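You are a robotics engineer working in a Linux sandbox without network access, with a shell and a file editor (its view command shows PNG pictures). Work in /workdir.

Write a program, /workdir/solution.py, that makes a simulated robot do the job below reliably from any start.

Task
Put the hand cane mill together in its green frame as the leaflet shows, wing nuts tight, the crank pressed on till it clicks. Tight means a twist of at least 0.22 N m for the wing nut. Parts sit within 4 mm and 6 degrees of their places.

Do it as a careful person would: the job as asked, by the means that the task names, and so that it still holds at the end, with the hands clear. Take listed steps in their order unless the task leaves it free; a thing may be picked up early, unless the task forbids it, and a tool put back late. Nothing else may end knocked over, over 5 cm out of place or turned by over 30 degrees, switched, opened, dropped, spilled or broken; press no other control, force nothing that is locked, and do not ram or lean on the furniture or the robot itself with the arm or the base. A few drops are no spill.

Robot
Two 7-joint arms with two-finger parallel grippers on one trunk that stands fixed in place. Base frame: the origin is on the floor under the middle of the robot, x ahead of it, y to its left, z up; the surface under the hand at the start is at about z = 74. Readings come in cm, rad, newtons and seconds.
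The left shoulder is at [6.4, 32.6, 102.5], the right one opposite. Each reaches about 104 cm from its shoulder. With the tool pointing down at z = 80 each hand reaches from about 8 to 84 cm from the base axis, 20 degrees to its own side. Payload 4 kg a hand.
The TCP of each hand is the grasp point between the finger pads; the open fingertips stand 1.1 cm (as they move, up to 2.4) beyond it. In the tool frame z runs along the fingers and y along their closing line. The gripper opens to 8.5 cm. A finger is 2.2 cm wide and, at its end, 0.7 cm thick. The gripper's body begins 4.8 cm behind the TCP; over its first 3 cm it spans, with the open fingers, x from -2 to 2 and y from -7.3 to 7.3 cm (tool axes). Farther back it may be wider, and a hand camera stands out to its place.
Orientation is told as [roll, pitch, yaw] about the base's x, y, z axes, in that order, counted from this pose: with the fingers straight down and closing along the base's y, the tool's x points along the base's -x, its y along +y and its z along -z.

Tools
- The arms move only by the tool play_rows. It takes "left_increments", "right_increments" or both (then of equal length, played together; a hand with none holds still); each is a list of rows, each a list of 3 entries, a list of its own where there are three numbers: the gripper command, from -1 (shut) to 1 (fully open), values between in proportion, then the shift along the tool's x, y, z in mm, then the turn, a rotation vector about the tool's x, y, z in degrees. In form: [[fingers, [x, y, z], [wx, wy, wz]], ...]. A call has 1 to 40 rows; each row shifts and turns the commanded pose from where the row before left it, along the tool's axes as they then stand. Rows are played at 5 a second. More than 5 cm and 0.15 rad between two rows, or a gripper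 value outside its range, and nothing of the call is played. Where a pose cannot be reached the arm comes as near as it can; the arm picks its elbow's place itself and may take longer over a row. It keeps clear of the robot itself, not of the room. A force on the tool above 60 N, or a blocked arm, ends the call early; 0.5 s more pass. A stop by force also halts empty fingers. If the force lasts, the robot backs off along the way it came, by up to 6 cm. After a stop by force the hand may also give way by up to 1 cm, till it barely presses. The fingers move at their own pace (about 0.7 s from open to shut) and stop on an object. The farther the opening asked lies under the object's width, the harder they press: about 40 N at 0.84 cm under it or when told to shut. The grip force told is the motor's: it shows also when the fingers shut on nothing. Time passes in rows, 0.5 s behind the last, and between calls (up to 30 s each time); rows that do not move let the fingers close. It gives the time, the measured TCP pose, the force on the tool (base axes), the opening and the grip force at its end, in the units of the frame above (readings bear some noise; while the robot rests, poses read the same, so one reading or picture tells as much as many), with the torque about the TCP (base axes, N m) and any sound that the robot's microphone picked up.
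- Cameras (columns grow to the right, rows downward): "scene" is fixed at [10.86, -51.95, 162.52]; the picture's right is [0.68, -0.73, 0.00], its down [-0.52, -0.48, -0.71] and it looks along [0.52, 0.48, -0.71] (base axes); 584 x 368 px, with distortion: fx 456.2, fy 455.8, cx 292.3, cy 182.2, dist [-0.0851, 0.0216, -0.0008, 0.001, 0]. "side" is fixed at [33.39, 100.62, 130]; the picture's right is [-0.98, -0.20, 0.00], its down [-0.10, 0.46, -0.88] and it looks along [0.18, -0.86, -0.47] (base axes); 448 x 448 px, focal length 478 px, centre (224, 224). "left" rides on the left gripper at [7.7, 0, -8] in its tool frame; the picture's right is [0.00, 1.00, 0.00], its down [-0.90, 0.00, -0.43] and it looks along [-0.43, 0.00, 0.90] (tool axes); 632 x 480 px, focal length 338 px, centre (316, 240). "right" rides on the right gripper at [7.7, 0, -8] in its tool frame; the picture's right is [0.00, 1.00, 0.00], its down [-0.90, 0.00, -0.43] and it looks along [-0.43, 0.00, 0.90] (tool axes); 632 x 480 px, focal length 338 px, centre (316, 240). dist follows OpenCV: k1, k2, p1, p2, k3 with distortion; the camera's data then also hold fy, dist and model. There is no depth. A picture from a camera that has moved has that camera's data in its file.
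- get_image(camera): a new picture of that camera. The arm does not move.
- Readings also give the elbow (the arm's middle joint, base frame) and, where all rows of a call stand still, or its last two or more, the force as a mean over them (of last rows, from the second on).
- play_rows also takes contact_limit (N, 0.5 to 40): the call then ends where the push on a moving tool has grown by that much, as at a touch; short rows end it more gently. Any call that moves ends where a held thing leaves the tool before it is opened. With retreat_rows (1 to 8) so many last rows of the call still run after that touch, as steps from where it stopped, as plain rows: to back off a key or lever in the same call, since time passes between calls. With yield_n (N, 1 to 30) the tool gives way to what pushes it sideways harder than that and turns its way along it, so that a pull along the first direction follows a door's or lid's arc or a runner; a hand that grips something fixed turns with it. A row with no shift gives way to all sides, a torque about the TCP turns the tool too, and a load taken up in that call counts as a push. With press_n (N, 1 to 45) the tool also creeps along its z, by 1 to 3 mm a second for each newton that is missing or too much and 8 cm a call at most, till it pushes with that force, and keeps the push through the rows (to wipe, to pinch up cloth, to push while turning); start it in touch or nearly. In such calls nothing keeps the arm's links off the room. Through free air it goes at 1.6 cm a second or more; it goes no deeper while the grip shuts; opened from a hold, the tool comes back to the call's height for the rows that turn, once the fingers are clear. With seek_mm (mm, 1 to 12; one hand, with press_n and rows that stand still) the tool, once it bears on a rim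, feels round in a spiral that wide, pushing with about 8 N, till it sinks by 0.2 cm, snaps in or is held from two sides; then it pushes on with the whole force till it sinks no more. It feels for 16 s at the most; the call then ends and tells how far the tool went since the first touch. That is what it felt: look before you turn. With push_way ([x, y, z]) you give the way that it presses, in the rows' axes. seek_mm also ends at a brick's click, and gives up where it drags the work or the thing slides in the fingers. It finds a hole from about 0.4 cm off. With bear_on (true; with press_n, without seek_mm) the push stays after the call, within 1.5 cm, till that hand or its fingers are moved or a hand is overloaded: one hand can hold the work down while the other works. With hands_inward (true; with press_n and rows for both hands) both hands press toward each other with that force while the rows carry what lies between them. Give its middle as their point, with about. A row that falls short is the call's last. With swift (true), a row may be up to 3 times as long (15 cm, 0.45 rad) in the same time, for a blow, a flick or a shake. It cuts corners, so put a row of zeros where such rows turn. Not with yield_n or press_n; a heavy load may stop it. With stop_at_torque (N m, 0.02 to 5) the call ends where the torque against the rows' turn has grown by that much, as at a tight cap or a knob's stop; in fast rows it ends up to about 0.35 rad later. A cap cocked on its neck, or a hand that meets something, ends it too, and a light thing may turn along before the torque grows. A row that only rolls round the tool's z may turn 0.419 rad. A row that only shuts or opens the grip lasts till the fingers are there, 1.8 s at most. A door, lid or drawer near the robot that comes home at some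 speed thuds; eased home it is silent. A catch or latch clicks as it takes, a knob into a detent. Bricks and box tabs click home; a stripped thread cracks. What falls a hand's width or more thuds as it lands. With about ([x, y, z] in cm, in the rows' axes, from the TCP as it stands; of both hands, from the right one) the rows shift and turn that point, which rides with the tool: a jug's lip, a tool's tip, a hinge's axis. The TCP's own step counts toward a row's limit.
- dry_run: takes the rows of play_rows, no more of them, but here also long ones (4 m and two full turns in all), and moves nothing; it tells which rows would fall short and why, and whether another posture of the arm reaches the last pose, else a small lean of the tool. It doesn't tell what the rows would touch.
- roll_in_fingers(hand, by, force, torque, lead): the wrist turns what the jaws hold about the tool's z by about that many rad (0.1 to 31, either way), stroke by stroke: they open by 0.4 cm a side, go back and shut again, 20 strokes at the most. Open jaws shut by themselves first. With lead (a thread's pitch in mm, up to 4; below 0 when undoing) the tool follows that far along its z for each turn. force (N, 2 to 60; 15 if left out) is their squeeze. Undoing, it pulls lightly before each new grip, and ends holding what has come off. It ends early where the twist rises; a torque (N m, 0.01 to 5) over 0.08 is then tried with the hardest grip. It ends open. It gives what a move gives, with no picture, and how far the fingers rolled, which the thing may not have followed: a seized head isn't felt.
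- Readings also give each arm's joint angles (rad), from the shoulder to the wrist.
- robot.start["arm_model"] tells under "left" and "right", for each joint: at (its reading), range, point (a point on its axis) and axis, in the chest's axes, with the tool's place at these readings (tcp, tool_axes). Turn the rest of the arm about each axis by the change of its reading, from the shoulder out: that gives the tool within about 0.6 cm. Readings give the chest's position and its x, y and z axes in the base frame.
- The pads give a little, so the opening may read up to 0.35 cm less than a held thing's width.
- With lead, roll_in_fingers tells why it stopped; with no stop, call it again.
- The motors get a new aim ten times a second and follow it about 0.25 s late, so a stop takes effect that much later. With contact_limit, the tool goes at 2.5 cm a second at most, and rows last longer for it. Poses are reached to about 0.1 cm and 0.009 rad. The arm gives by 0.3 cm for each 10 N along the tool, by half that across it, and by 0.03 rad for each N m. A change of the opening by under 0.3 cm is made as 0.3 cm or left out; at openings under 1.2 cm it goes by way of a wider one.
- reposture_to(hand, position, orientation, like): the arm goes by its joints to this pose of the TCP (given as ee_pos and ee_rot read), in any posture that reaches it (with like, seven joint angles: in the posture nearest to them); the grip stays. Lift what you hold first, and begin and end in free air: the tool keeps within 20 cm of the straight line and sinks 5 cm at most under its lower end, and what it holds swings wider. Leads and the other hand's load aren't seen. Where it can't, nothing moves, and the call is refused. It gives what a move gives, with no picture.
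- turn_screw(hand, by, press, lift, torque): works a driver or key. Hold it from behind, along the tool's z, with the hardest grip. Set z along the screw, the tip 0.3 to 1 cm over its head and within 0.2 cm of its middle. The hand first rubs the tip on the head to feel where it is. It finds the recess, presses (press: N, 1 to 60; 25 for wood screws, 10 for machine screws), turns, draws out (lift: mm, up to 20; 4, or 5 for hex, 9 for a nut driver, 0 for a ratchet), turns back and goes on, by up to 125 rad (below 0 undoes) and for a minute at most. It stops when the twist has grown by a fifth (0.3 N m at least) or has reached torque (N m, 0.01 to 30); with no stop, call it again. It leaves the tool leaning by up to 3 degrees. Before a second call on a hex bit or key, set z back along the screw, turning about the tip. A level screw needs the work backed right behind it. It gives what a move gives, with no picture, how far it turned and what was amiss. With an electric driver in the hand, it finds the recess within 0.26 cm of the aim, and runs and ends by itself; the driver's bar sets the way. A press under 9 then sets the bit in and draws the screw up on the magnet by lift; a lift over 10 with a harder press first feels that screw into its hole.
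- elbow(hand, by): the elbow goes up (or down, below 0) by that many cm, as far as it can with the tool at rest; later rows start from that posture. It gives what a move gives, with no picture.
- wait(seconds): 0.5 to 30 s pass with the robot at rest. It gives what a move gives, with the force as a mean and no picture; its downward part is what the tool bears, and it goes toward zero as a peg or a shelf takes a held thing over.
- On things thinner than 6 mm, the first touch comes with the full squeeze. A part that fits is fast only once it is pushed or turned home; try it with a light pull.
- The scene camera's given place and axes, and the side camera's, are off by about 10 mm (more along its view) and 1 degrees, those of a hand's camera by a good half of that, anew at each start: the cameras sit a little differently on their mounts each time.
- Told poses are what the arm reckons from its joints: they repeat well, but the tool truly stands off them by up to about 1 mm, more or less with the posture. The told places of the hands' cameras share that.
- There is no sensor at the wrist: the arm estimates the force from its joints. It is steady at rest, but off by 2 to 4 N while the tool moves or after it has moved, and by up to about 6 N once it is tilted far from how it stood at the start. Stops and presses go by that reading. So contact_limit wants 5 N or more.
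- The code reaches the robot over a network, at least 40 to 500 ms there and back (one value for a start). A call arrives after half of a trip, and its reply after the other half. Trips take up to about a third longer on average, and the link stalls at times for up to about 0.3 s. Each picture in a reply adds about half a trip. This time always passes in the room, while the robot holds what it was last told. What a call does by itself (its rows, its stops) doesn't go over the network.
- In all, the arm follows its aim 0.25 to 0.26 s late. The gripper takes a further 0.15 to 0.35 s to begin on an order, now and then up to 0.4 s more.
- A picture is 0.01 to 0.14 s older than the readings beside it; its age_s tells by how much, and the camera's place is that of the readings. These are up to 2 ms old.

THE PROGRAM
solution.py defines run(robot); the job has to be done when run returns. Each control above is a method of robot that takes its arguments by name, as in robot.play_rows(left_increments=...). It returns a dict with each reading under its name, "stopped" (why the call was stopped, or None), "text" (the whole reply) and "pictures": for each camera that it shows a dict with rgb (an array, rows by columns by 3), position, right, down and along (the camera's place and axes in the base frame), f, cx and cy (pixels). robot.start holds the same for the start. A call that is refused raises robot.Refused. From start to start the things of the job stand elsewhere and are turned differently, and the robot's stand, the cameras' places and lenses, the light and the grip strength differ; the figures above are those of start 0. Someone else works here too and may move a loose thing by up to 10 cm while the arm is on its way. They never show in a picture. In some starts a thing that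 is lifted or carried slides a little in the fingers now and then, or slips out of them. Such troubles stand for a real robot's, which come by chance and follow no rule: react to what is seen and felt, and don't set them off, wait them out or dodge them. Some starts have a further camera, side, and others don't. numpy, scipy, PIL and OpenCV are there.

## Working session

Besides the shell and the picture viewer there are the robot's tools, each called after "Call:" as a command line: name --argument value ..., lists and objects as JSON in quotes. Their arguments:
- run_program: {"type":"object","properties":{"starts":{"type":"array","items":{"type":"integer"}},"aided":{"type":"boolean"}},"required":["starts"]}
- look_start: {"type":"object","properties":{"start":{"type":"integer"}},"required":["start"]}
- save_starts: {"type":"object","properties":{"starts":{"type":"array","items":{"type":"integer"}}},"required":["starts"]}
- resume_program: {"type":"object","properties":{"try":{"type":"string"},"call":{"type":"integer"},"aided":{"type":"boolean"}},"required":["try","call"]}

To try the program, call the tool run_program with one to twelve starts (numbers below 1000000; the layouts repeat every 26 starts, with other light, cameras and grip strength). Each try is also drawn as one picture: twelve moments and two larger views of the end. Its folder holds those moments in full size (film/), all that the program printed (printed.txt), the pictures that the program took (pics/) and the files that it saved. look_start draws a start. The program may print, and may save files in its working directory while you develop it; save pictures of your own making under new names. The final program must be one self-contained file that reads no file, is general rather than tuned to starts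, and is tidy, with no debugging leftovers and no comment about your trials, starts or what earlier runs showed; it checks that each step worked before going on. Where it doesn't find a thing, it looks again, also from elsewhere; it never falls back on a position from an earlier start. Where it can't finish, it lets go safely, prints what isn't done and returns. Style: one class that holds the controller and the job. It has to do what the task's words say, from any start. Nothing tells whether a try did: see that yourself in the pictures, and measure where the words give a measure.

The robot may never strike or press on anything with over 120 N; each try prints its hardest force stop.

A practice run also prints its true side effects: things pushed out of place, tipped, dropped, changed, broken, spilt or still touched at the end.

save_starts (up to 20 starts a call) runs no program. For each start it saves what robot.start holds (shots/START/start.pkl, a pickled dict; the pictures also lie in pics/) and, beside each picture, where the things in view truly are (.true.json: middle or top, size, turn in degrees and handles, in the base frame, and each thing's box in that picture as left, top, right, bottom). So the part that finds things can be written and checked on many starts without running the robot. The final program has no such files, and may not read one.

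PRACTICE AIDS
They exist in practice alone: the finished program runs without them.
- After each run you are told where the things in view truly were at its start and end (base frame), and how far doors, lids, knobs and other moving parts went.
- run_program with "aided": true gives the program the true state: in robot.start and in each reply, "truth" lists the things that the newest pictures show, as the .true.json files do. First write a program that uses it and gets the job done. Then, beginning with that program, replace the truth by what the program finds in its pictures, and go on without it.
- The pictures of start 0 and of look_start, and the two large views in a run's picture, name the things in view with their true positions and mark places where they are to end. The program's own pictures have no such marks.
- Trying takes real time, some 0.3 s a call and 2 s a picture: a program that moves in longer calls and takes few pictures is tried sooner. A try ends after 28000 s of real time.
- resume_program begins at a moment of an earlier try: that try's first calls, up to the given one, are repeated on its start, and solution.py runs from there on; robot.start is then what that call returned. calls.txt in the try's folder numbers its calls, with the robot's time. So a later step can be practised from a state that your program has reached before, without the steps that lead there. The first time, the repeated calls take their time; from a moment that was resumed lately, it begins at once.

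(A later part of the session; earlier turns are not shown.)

Call:
run_program --starts '[2,4,9,11,14,16]'

```text
start 2: the program ran to its end; ended at 41 s after 21 calls; force stops 0; side effects: none; picture: runs/009_start2/film.png
truly, at the start (base frame, cm): juice pan middle [72.0, 13.3, 75.6], turned 81.0 degrees; pulp strainer middle [73.7, 28.8, 75.4], turned -69.0 degrees; short roller middle [58.9, 26.8, 77.6], turned -170.0 degrees; long roller middle [51.1, 24.0, 77.6], turned -170.0 degrees; tall bearing block middle [36.5, -17.0, 76.3], turned -152.0 degrees; short bearing block middle [42.5, -45.3, 75.6], turned -50.0 degrees; tall bearing block middle [54.7, -42.1, 76.3], turned -32.0 degrees; short bearing block middle [45.5, -11.0, 75.6], turned 47.0 degrees; gear guard middle [75.1, -16.2, 79.5], turned 103.0 degrees; top bridge middle [38.9, -27.3, 75.3], turned 22.0 degrees; feed chute middle [88.6, -48.6, 75.0], turned -99.0 degrees; wing nut middle [53.1, -8.6, 74.6], turned -103.0 degrees; wing nut middle [59.1, -28.5, 74.6], turned 96.0 degrees; mill crank middle [68.2, -38.8, 75.2], turned 2.0 degrees
truly, at the end (base frame, cm): juice pan middle [72.0, 13.3, 75.6], turned 81.0 degrees; pulp strainer middle [73.7, 28.8, 75.4], turned -69.0 degrees; short roller middle [58.9, 26.8, 77.6], turned -170.0 degrees; long roller middle [51.1, 24.0, 77.6], turned -170.0 degrees; tall bearing block middle [36.5, -17.0, 76.3], turned -152.0 degrees; short bearing block middle [42.5, -45.3, 75.6], turned -50.0 degrees; tall bearing block middle [54.7, -42.1, 76.3], turned -32.0 degrees; short bearing block middle [45.5, -11.0, 75.6], turned 47.0 degrees; gear guard middle [75.1, -16.2, 79.5], turned 103.0 degrees; top bridge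 middle [38.9, -27.3, 75.3], turned 22.0 degrees; feed chute middle [88.6, -48.6, 75.0], turned -99.0 degrees; wing nut middle [53.1, -8.6, 74.6], turned -103.0 degrees; wing nut middle [59.1, -28.5, 74.6], turned 96.0 degrees; mill crank middle [68.2, -38.8, 75.2], turned 2.0 degrees; roller rest middle [55.0, 25.3, 75.9], turned -80.0 degrees
repost [-0.21 -0.09  0.    2.15 -0.14  0.66  0.3 ] [-0.206 -0.086  0.007  2.149 -0.145  0.656  0.309] 6.9 None 6.558822154998779
repost [-0.21 -0.09  0.    2.15 -0.14  0.66  0.3 ] [-0.311 -0.084 -0.087  2.147 -0.171  0.654  0.337] 13.9 None 6.746094226837158
left [0.03 0.22] [-0.061  0.518 -0.002  1.358 -0.031  0.834  0.077] 16.4
left [0.11 0.32] [ 0.52   0.63   0.11   1.161  0.147  0.958 -0.51 ] 19.1
left [0.18 0.21] [ 1.555  0.487  1.08   2.321  0.286 -0.384 -0.714] 21.8
left [0.04 0.27] [ 0.737  0.265  0.463  1.768 -0.168  0.878 -1.264] 25.1
left [0.14 0.29] [ 0.445 -0.12   0.6    2.164 -0.01   0.644  0.178] 28.0
right [0.14 0.33] [-0.059  0.52   0.003  1.358 -0.042  0.834  0.086] 30.5
right [0.15 0.34] [ 0.525  0.632  0.12   1.161  0.141  0.956 -0.501] 33.8
right [0.09 0.25] [ 1.566  0.499  1.1    2.318  0.328 -0.382 -0.764] 36.6
right [0.14 0.12] [ 0.73   0.267  0.449  1.77  -0.159  0.873 -1.271] 40.6

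start 4: the program ran to its end; ended at 41 s after 21 calls; force stops 0; side effects: none; picture: runs/009_start4/film.png
truly, at the start (base frame, cm): juice pan middle [73.1, 18.8, 75.6], turned -87.0 degrees; pulp strainer middle [71.6, 33.7, 75.4], turned 27.0 degrees; short roller middle [51.4, 24.2, 77.6], turned 149.0 degrees; long roller middle [43.6, 27.1, 77.6], turned 149.0 degrees; tall bearing block middle [56.1, -23.1, 76.3], turned -40.0 degrees; short bearing block middle [45.4, -7.3, 75.6], turned -173.0 degrees; tall bearing block middle [59.9, -15.8, 76.3], turned 57.0 degrees; short bearing block middle [50.8, -31.0, 75.6], turned 55.0 degrees; gear guard middle [65.2, -39.1, 79.5], turned 29.0 degrees; top bridge middle [76.0, -22.8, 75.3], turned -92.0 degrees; feed chute middle [91.6, -34.3, 75.0], turned 120.0 degrees; wing nut middle [61.9, -26.4, 74.6], turned 147.0 degrees; wing nut middle [64.8, -17.0, 74.6], turned -71.0 degrees; mill crank middle [76.7, -40.4, 75.2], turned -17.0 degrees; roller rest middle [47.4, 25.6, 75.9], turned -121.0 degrees
truly, at the end (base frame, cm): juice pan middle [73.1, 18.8, 75.6], turned -87.0 degrees; pulp strainer middle [71.6, 33.7, 75.4], turned 27.0 degrees; short roller middle [51.4, 24.2, 77.6], turned 149.0 degrees; long roller middle [43.6, 27.1, 77.6], turned 149.0 degrees; tall bearing block middle [56.1, -23.1, 76.3], turned -40.0 degrees; short bearing block middle [45.4, -7.3, 75.6], turned -173.0 degrees; tall bearing block middle [59.9, -15.8, 76.3], turned 57.0 degrees; short bearing block middle [50.8, -31.0, 75.6], turned 55.0 degrees; gear guard middle [65.2, -39.1, 79.5], turned 29.0 degrees; top bridge middle [76.0, -22.8, 75.3], turned -92.0 degrees; feed chute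 middle [91.6, -34.3, 75.0], turned 120.0 degrees; wing nut middle [61.9, -26.4, 74.6], turned 147.0 degrees; wing nut middle [64.8, -17.0, 74.6], turned -71.0 degrees; mill crank middle [76.7, -40.4, 75.2], turned -17.0 degrees; roller rest middle [47.4, 25.6, 75.9], turned -121.0 degrees
repost [-0.21 -0.08  0.    2.15 -0.14  0.66  0.3 ] [-0.208 -0.086  0.005  2.15  -0.148  0.653  0.311] 7.4 None 7.197571277618408
repost [-0.21 -0.08  0.    2.15 -0.14  0.66  0.3 ] [-0.302 -0.084 -0.08   2.147 -0.164  0.656  0.333] 14.8 None 6.813623666763306
left [0.13 0.21] [-0.065  0.518 -0.002  1.358 -0.035  0.833  0.08 ] 17.3
left [0.16 0.48] [ 0.524  0.634  0.11   1.155  0.147  0.97  -0.506] 20.2
left [0.04 0.31] [ 1.546  0.492  1.079  2.321  0.304 -0.394 -0.731] 23.0
left [0.06 0.32] [ 0.724  0.262  0.442  1.773 -0.159  0.867 -1.272] 26.3
left [0.09 0.2 ] [ 0.436 -0.124  0.59   2.166 -0.005  0.648  0.173] 29.0
right [0.11 0.41] [-0.063  0.518  0.     1.354 -0.031  0.836  0.075] 31.6
right [0.12 0.25] [ 0.52   0.627  0.108  1.166  0.145  0.956 -0.504] 34.5
right [0.1  0.41] [ 1.552  0.49   1.077  2.316  0.29  -0.382 -0.726] 37.1
right [0.08 0.16] [ 0.747  0.269  0.475  1.766 -0.171  0.88  -1.258] 40.5

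start 9: the program ran to its end; ended at 42 s after 21 calls; force stops 0; side effects: none; picture: runs/009_start9/film.png
truly, at the start (base frame, cm): juice pan middle [69.3, 18.3, 75.6], turned 94.0 degrees; pulp strainer middle [76.4, 39.0, 75.4], turned 134.0 degrees; short roller middle [51.7, 23.5, 77.6], turned 150.0 degrees; long roller middle [43.9, 26.4, 77.6], turned 150.0 degrees; tall bearing block middle [63.5, -17.4, 76.3], turned -137.0 degrees; short bearing block middle [46.9, -33.3, 75.6], turned -108.0 degrees; tall bearing block middle [69.5, -28.1, 76.3], turned -34.0 degrees; short bearing block middle [79.1, -47.5, 75.6], turned -136.0 degrees; gear guard middle [71.3, -41.5, 79.5], turned -21.0 degrees; top bridge middle [76.4, -6.2, 75.3], turned 89.0 degrees; feed chute middle [89.9, -31.6, 75.0], turned -105.0 degrees; wing nut middle [47.0, -7.4, 74.6], turned 176.0 degrees; wing nut middle [59.1, -50.5, 74.6], turned 107.0 degrees; mill crank middle [57.6, -30.9, 75.2], turned -30.0 degrees; roller rest middle [47.7, 24.9, 75.9], turned -120.0 degrees
truly, at the end (base frame, cm): juice pan middle [69.3, 18.3, 75.6], turned 94.0 degrees; pulp strainer middle [76.4, 39.0, 75.4], turned 134.0 degrees; short roller middle [51.7, 23.5, 77.6], turned 150.0 degrees; long roller middle [43.9, 26.4, 77.6], turned 150.0 degrees; tall bearing block middle [63.5, -17.4, 76.3], turned -137.0 degrees; short bearing block middle [46.9, -33.3, 75.6], turned -108.0 degrees; tall bearing block middle [69.5, -28.1, 76.3], turned -34.0 degrees; short bearing block middle [79.1, -47.5, 75.6], turned -136.0 degrees; gear guard middle [71.3, -41.5, 79.5], turned -21.0 degrees; top bridge middle [76.4, -6.2, 75.3], turned 89.0 degrees;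 feed chute middle [89.9, -31.6, 75.0], turned -105.0 degrees; wing nut middle [47.0, -7.4, 74.6], turned 176.0 degrees; wing nut middle [59.1, -50.5, 74.6], turned 107.0 degrees; mill crank middle [57.6, -30.9, 75.2], turned -30.0 degrees; roller rest middle [47.7, 24.9, 75.9], turned -120.0 degrees
repost [-0.21 -0.09  0.    2.15 -0.14  0.66  0.3 ] [-0.265 -0.084 -0.047  2.143 -0.152  0.661  0.314] 6.9 None 7.456337213516235
repost [-0.21 -0.09  0.    2.15 -0.14  0.66  0.3 ] [-0.284 -0.084 -0.07   2.147 -0.157  0.654  0.323] 13.9 None 8.258841276168823
left [0.14 0.28] [-0.059  0.517  0.002  1.361 -0.033  0.831  0.073] 16.8
left [0.21 0.36] [ 0.525  0.625  0.112  1.169  0.15   0.956 -0.506] 19.5
left [0.09 0.47] [ 1.541  0.487  1.066  2.323  0.278 -0.396 -0.702] 22.6
left [0.03 0.39] [ 0.737  0.264  0.461  1.77  -0.168  0.876 -1.267] 26.2
left [0.04 0.56] [ 0.443 -0.12   0.6    2.155 -0.012  0.66   0.182] 29.1
right [0.12 0.38] [-0.065  0.52   0.     1.353 -0.04   0.838  0.08 ] 31.8
right [0.15 0.43] [ 0.531  0.632  0.12   1.164  0.148  0.958 -0.513] 34.7
right [0.14 0.45] [ 1.545  0.483  1.07   2.321  0.284 -0.387 -0.709] 37.6
right [0.04 0.19] [ 0.744  0.265  0.475  1.768 -0.175  0.88  -1.255] 41.2

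start 11: the program ran to its end; ended at 41 s after 21 calls; force stops 0; side effects: none; picture: runs/009_start11/film.png
truly, at the start (base frame, cm): juice pan middle [65.5, 29.3, 75.6], turned -2.0 degrees; pulp strainer middle [93.2, 39.0, 75.4], turned 96.0 degrees; short roller middle [53.8, 30.7, 77.6], turned -155.0 degrees; long roller middle [46.9, 26.0, 77.6], turned -155.0 degrees; tall bearing block middle [54.1, -5.8, 76.3], turned 154.0 degrees; short bearing block middle [47.3, -35.1, 75.6], turned -49.0 degrees; tall bearing block middle [37.0, -7.3, 76.3], turned -48.0 degrees; short bearing block middle [49.1, -25.4, 75.6], turned -24.0 degrees; gear guard middle [83.6, -23.8, 79.5], turned -64.0 degrees; top bridge middle [73.1, -10.7, 75.3], turned -131.0 degrees; feed chute middle [72.1, -50.7, 75.0], turned -54.0 degrees; wing nut middle [50.4, 1.8, 74.6], turned 63.0 degrees; wing nut middle [56.5, -45.5, 74.6], turned -178.0 degrees; mill crank middle [70.0, -26.7, 75.2], turned -6.0 degrees; roller rest middle [50.3, 28.2, 75.9], turned -65.0 degrees
truly, at the end (base frame, cm): juice pan middle [65.5, 29.3, 75.6], turned -2.0 degrees; pulp strainer middle [93.2, 39.0, 75.4], turned 96.0 degrees; short roller middle [53.8, 30.7, 77.6], turned -155.0 degrees; long roller middle [46.9, 26.0, 77.6], turned -155.0 degrees; tall bearing block middle [54.1, -5.8, 76.3], turned 154.0 degrees; short bearing block middle [47.3, -35.1, 75.6], turned -49.0 degrees; tall bearing block middle [37.0, -7.3, 76.3], turned -48.0 degrees; short bearing block middle [49.1, -25.4, 75.6], turned -24.0 degrees; gear guard middle [83.6, -23.8, 79.5], turned -64.0 degrees; top bridge middle [73.1, -10.7, 75.3], turned -131.0 degrees; feed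 chute middle [72.1, -50.7, 75.0], turned -54.0 degrees; wing nut middle [50.4, 1.8, 74.6], turned 63.0 degrees; wing nut middle [56.5, -45.5, 74.6], turned -178.0 degrees; mill crank middle [70.0, -26.7, 75.2], turned -6.0 degrees; roller rest middle [50.3, 28.2, 75.9], turned -65.0 degrees
repost [-0.21 -0.08  0.    2.15 -0.14  0.66  0.3 ] [-0.293 -0.084 -0.072  2.145 -0.164  0.66   0.326] 7.4 None 7.348263502120972
repost [-0.21 -0.09  0.    2.15 -0.14  0.66  0.3 ] [-0.129 -0.087  0.077  2.145 -0.131  0.66   0.295] 14.6 None 8.326670408248901
left [0.14 0.22] [-0.061  0.52   0.002  1.349 -0.038  0.84   0.08 ] 17.0
left [0.23 0.3 ] [ 0.525  0.628  0.117  1.173  0.147  0.949 -0.506] 19.4
left [0.12 0.25] [ 1.553  0.49   1.082  2.32   0.302 -0.386 -0.731] 21.9
left [0.06 0.36] [ 0.744  0.265  0.464  1.768 -0.159  0.876 -1.271] 25.6
left [0.17 0.62] [ 0.45  -0.122  0.613  2.168 -0.024  0.644  0.194] 28.2
right [0.09 0.41] [-0.056  0.513  0.009  1.367 -0.038  0.824  0.077] 30.8
right [0.13 0.3 ] [ 0.522  0.625  0.113  1.168  0.136  0.955 -0.496] 34.1
right [0.08 0.42] [ 1.557  0.492  1.087  2.311  0.321 -0.372 -0.75 ] 37.3
right [0.07 0.52] [ 0.737  0.262  0.454  1.775 -0.157  0.866 -1.278] 40.5

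start 14: the program ran to its end; ended at 42 s after 21 calls; force stops 0; side effects: none; picture: runs/009_start14/film.png
truly, at the start (base frame, cm): juice pan middle [72.7, 22.1, 75.6], turned -29.0 degrees; pulp strainer middle [71.2, 44.2, 75.4], turned -87.0 degrees; short roller middle [56.6, 25.6, 77.6], turned 140.0 degrees; long roller middle [49.5, 29.8, 77.6], turned 140.0 degrees; tall bearing block middle [58.8, -31.6, 76.3], turned -18.0 degrees; short bearing block middle [50.9, 1.9, 75.6], turned 84.0 degrees; tall bearing block middle [47.7, -31.3, 76.3], turned -178.0 degrees; short bearing block middle [56.7, -16.6, 75.6], turned -75.0 degrees; gear guard middle [85.6, -43.0, 79.5], turned 131.0 degrees; top bridge middle [64.3, -20.4, 75.3], turned 80.0 degrees; feed chute middle [77.2, -28.4, 75.0], turned -171.0 degrees; wing nut middle [75.3, -8.0, 74.6], turned 89.0 degrees; wing nut middle [72.2, -16.5, 74.6], turned 87.0 degrees; mill crank middle [67.7, -42.7, 75.2], turned -18.0 degrees; roller rest middle [52.9, 27.7, 75.9], turned -130.0 degrees
truly, at the end (base frame, cm): juice pan middle [72.7, 22.1, 75.6], turned -29.0 degrees; pulp strainer middle [71.2, 44.2, 75.4], turned -87.0 degrees; short roller middle [56.6, 25.6, 77.6], turned 140.0 degrees; long roller middle [49.5, 29.8, 77.6], turned 140.0 degrees; tall bearing block middle [58.8, -31.6, 76.3], turned -18.0 degrees; short bearing block middle [50.9, 1.9, 75.6], turned 84.0 degrees; tall bearing block middle [47.7, -31.3, 76.3], turned -178.0 degrees; short bearing block middle [56.7, -16.6, 75.6], turned -75.0 degrees; gear guard middle [85.6, -43.0, 79.5], turned 131.0 degrees; top bridge middle [64.3, -20.4, 75.3], turned 80.0 degrees; feed chute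 middle [77.2, -28.4, 75.0], turned -171.0 degrees; wing nut middle [75.3, -8.0, 74.6], turned 89.0 degrees; wing nut middle [72.2, -16.5, 74.6], turned 87.0 degrees; mill crank middle [67.7, -42.7, 75.2], turned -18.0 degrees; roller rest middle [52.9, 27.7, 75.9], turned -130.0 degrees
repost [-0.21 -0.08  0.    2.15 -0.14  0.66  0.3 ] [-0.218 -0.087 -0.005  2.149 -0.141  0.656  0.305] 7.4 None 7.8498451709747314
repost [-0.21 -0.08  0.    2.15 -0.14  0.66  0.3 ] [-0.234 -0.087 -0.019  2.147 -0.147  0.658  0.311] 14.7 None 7.890831470489502
left [0.14 0.17] [-0.072  0.52  -0.016  1.356 -0.028  0.833  0.073] 17.3
left [0.1  0.21] [ 0.518  0.628  0.101  1.166  0.154  0.956 -0.513] 19.9
left [0.14 0.36] [ 1.545  0.482  1.07   2.32   0.286 -0.382 -0.703] 22.8
left [0.08 0.41] [ 0.733  0.265  0.461  1.772 -0.169  0.874 -1.264] 26.1
left [0.06 0.61] [ 0.449 -0.12   0.602  2.159 -0.009  0.654  0.183] 28.9
right [0.11 0.26] [-0.075  0.52  -0.026  1.354 -0.01   0.836  0.059] 31.5
right [0.3  0.21] [ 0.506  0.623  0.084  1.171  0.164  0.958 -0.513] 34.8
right [0.19 0.39] [ 1.536  0.497  1.068  2.32   0.293 -0.4   -0.728] 38.2
right [0.15 0.54] [ 0.747  0.265  0.466  1.765 -0.155  0.883 -1.279] 41.7

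start 16: the program ran to its end; ended at 41 s after 21 calls; force stops 0; side effects: none; picture: runs/009_start16/film.png
truly, at the start (base frame, cm): juice pan middle [71.3, 6.7, 75.6], turned 1.0 degrees; pulp strainer middle [80.4, 29.8, 75.4], turned 19.0 degrees; short roller middle [60.5, 17.2, 77.6], turned 177.0 degrees; long roller middle [52.3, 16.2, 77.6], turned 177.0 degrees; tall bearing block middle [46.3, -4.2, 76.3], turned -104.0 degrees; short bearing block middle [72.8, -21.8, 75.6], turned 161.0 degrees; tall bearing block middle [46.3, -49.3, 76.3], turned -84.0 degrees; short bearing block middle [41.8, -25.1, 75.6], turned -7.0 degrees; gear guard middle [91.5, -50.8, 79.5], turned 4.0 degrees; top bridge middle [69.0, -35.6, 75.3], turned -85.0 degrees; feed chute middle [81.2, -38.9, 75.0], turned -111.0 degrees; wing nut middle [54.1, -21.4, 74.6], turned 132.0 degrees; wing nut middle [59.8, -26.0, 74.6], turned -90.0 degrees; mill crank middle [60.4, -52.4, 75.2], turned -3.0 degrees
truly, at the end (base frame, cm): juice pan middle [71.3, 6.7, 75.6], turned 1.0 degrees; pulp strainer middle [80.4, 29.8, 75.4], turned 19.0 degrees; short roller middle [60.5, 17.2, 77.6], turned 177.0 degrees; long roller middle [52.3, 16.2, 77.6], turned 177.0 degrees; tall bearing block middle [46.3, -4.2, 76.3], turned -104.0 degrees; short bearing block middle [72.8, -21.8, 75.6], turned 161.0 degrees; tall bearing block middle [46.3, -49.3, 76.3], turned -84.0 degrees; short bearing block middle [41.8, -25.1, 75.6], turned -7.0 degrees; gear guard middle [91.5, -50.8, 79.5], turned 4.0 degrees; top bridge middle [69.0, -35.6, 75.3], turned -85.0 degrees; feed chute middle [81.2, -38.9, 75.0], turned -111.0 degrees; wing nut middle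 [54.1, -21.4, 74.6], turned 132.0 degrees; wing nut middle [59.8, -26.0, 74.6], turned -90.0 degrees; mill crank middle [60.4, -52.4, 75.2], turned -3.0 degrees; roller rest middle [56.3, 16.6, 75.9], turned -93.0 degrees
repost [-0.21 -0.08  0.    2.15 -0.14  0.66  0.3 ] [-0.18  -0.087  0.03   2.149 -0.136  0.654  0.298] 6.9 None 5.60653829574585
repost [-0.21 -0.09  0.    2.15 -0.14  0.66  0.3 ] [-0.18  -0.087  0.033  2.149 -0.143  0.656  0.307] 13.9 None 7.333695650100708
left [0.09 0.37] [-0.059  0.515  0.012  1.361 -0.052  0.831  0.093] 17.1
left [0.23 0.32] [ 0.531  0.634  0.126  1.159  0.133  0.965 -0.499] 19.9
left [0.22 0.39] [ 1.543  0.499  1.077  2.318  0.298 -0.393 -0.724] 23.2
left [0.12 0.29] [ 0.705  0.26   0.424  1.775 -0.157  0.867 -1.269] 26.5
left [0.09 0.16] [ 0.417 -0.122  0.567  2.162 -0.005  0.649  0.164] 29.1
right [0.09 0.14] [-0.049  0.517  0.021  1.358 -0.051  0.836  0.093] 31.6
right [0.07 0.16] [ 0.534  0.634  0.133  1.155  0.129  0.963 -0.496] 34.3
right [0.06 0.56] [ 1.552  0.494  1.077  2.321  0.283 -0.393 -0.724] 37.0
right [0.12 0.28] [ 0.747  0.267  0.473  1.763 -0.166  0.883 -1.262] 40.3
```

```bash
cd /workdir; ls runs; cat runs/009*/printed.txt | cut -c1-420
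```

```text
003_start1
004_start0
005_start1
006_start1
007_start1
008_start1
009_start11
009_start14
009_start16
009_start2
009_start4
009_start9
repost [-0.21 -0.08  0.    2.15 -0.14  0.66  0.3 ] [-0.293 -0.084 -0.072  2.145 -0.164  0.66   0.326] 7.4 None 7.348263502120972
repost [-0.21 -0.09  0.    2.15 -0.14  0.66  0.3 ] [-0.129 -0.087  0.077  2.145 -0.131  0.66   0.295] 14.6 None 8.326670408248901
left [0.14 0.22] [-0.061  0.52   0.002  1.349 -0.038  0.84   0.08 ] 17.0
left [0.23 0.3 ] [ 0.525  0.628  0.117  1.173  0.147  0.949 -0.506] 19.4
left [0.12 0.25] [ 1.553  0.49   1.082  2.32   0.302 -0.386 -0.731] 21.9
left [0.06 0.36] [ 0.744  0.265  0.464  1.768 -0.159  0.876 -1.271] 25.6
left [0.17 0.62] [ 0.45  -0.122  0.613  2.168 -0.024  0.644  0.194] 28.2
right [0.09 0.41] [-0.056  0.513  0.009  1.367 -0.038  0.824  0.077] 30.8
right [0.13 0.3 ] [ 0.522  0.625  0.113  1.168  0.136  0.955 -0.496] 34.1
right [0.08 0.42] [ 1.557  0.492  1.087  2.311  0.321 -0.372 -0.75 ] 37.3
right [0.07 0.52] [ 0.737  0.262  0.454  1.775 -0.157  0.866 -1.278] 40.5
repost [-0.21 -0.08  0.    2.15 -0.14  0.66  0.3 ] [-0.218 -0.087 -0.005  2.149 -0.141  0.656  0.305] 7.4 None 7.8498451709747314
repost [-0.21 -0.08  0.    2.15 -0.14  0.66  0.3 ] [-0.234 -0.087 -0.019  2.147 -0.147  0.658  0.311] 14.7 None 7.890831470489502
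left [0.14 0.17] [-0.072  0.52  -0.016  1.356 -0.028  0.833  0.073] 17.3
left [0.1  0.21] [ 0.518  0.628  0.101  1.166  0.154  0.956 -0.513] 19.9
left [0.14 0.36] [ 1.545  0.482  1.07   2.32   0.286 -0.382 -0.703] 22.8
left [0.08 0.41] [ 0.733  0.265  0.461  1.772 -0.169  0.874 -1.264] 26.1
left [0.06 0.61] [ 0.449 -0.12   0.602  2.159 -0.009  0.654  0.183] 28.9
right [0.11 0.26] [-0.075  0.52  -0.026  1.354 -0.01   0.836  0.059] 31.5
right [0.3  0.21] [ 0.506  0.623  0.084  1.171  0.164  0.958 -0.513] 34.8
right [0.19 0.39] [ 1.536  0.497  1.068  2.32   0.293 -0.4   -0.728] 38.2
right [0.15 0.54] [ 0.747  0.265  0.466  1.765 -0.155  0.883 -1.279] 41.7
repost [-0.21 -0.08  0.    2.15 -0.14  0.66  0.3 ] [-0.18  -0.087  0.03   2.149 -0.136  0.654  0.298] 6.9 None 5.60653829574585
repost [-0.21 -0.09  0.    2.15 -0.14  0.66  0.3 ] [-0.18  -0.087  0.033  2.149 -0.143  0.656  0.307] 13.9 None 7.333695650100708
left [0.09 0.37] [-0.059  0.515  0.012  1.361 -0.052  0.831  0.093] 17.1
left [0.23 0.32] [ 0.531  0.634  0.126  1.159  0.133  0.965 -0.499] 19.9
left [0.22 0.39] [ 1.543  0.499  1.077  2.318  0.298 -0.393 -0.724] 23.2
left [0.12 0.29] [ 0.705  0.26   0.424  1.775 -0.157  0.867 -1.269] 26.5
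left [0.09 0.16] [ 0.417 -0.122  0.567  2.162 -0.005  0.649  0.164] 29.1
right [0.09 0.14] [-0.049  0.517  0.021  1.358 -0.051  0.836  0.093] 31.6
right [0.07 0.16] [ 0.534  0.634  0.133  1.155  0.129  0.963 -0.496] 34.3
right [0.06 0.56] [ 1.552  0.494  1.077  2.321  0.283 -0.393 -0.724] 37.0
right [0.12 0.28] [ 0.747  0.267  0.473  1.763 -0.166  0.883 -1.262] 40.3
repost [-0.21 -0.09  0.    2.15 -0.14  0.66  0.3 ] [-0.206 -0.086  0.007  2.149 -0.145  0.656  0.309] 6.9 None 6.558822154998779
repost [-0.21 -0.09  0.    2.15 -0.14  0.66  0.3 ] [-0.311 -0.084 -0.087  2.147 -0.171  0.654  0.337] 13.9 None 6.746094226837158
left [0.03 0.22] [-0.061  0.518 -0.002  1.358 -0.031  0.834  0.077] 16.4
left [0.11 0.32] [ 0.52   0.63   0.11   1.161  0.147  0.958 -0.51 ] 19.1
left [0.18 0.21] [ 1.555  0.487  1.08   2.321  0.286 -0.384 -0.714] 21.8
left [0.04 0.27] [ 0.737  0.265  0.463  1.768 -0.168  0.878 -1.264] 25.1
left [0.14 0.29] [ 0.445 -0.12   0.6    2.164 -0.01   0.644  0.178] 28.0
right [0.14 0.33] [-0.059  0.52   0.003  1.358 -0.042  0.834  0.086] 30.5
right [0.15 0.34] [ 0.525  0.632  0.12   1.161  0.141  0.956 -0.501] 33.8
right [0.09 0.25] [ 1.566  0.499  1.1    2.318  0.328 -0.382 -0.764] 36.6
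right [0.14 0.12] [ 0.73   0.267  0.449  1.77  -0.159  0.873 -1.271] 40.6
repost [-0.21 -0.08  0.    2.15 -0.14  0.66  0.3 ] [-0.208 -0.086  0.005  2.15  -0.148  0.653  0.311] 7.4 None 7.197571277618408
repost [-0.21 -0.08  0.    2.15 -0.14  0.66  0.3 ] [-0.302 -0.084 -0.08   2.147 -0.164  0.656  0.333] 14.8 None 6.813623666763306
left [0.13 0.21] [-0.065  0.518 -0.002  1.358 -0.035  0.833  0.08 ] 17.3
left [0.16 0.48] [ 0.524  0.634  0.11   1.155  0.147  0.97  -0.506] 20.2
left [0.04 0.31] [ 1.546  0.492  1.079  2.321  0.304 -0.394 -0.731] 23.0
left [0.06 0.32] [ 0.724  0.262  0.442  1.773 -0.159  0.867 -1.272] 26.3
left [0.09 0.2 ] [ 0.436 -0.124  0.59   2.166 -0.005  0.648  0.173] 29.0
right [0.11 0.41] [-0.063  0.518  0.     1.354 -0.031  0.836  0.075] 31.6
right [0.12 0.25] [ 0.52   0.627  0.108  1.166  0.145  0.956 -0.504] 34.5
right [0.1  0.41] [ 1.552  0.49   1.077  2.316  0.29  -0.382 -0.726] 37.1
right [0.08 0.16] [ 0.747  0.269  0.475  1.766 -0.171  0.88  -1.258] 40.5
repost [-0.21 -0.09  0.    2.15 -0.14  0.66  0.3 ] [-0.265 -0.084 -0.047  2.143 -0.152  0.661  0.314] 6.9 None 7.456337213516235
repost [-0.21 -0.09  0.    2.15 -0.14  0.66  0.3 ] [-0.284 -0.084 -0.07   2.147 -0.157  0.654  0.323] 13.9 None 8.258841276168823
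left [0.14 0.28] [-0.059  0.517  0.002  1.361 -0.033  0.831  0.073] 16.8
left [0.21 0.36] [ 0.525  0.625  0.112  1.169  0.15   0.956 -0.506] 19.5
left [0.09 0.47] [ 1.541  0.487  1.066  2.323  0.278 -0.396 -0.702] 22.6
left [0.03 0.39] [ 0.737  0.264  0.461  1.77  -0.168  0.876 -1.267] 26.2
left [0.04 0.56] [ 0.443 -0.12   0.6    2.155 -0.012  0.66   0.182] 29.1
right [0.12 0.38] [-0.065  0.52   0.     1.353 -0.04   0.838  0.08 ] 31.8
right [0.15 0.43] [ 0.531  0.632  0.12   1.164  0.148  0.958 -0.513] 34.7
right [0.14 0.45] [ 1.545  0.483  1.07   2.321  0.284 -0.387 -0.709] 37.6
right [0.04 0.19] [ 0.744  0.265  0.475  1.768 -0.175  0.88  -1.255] 41.2
```

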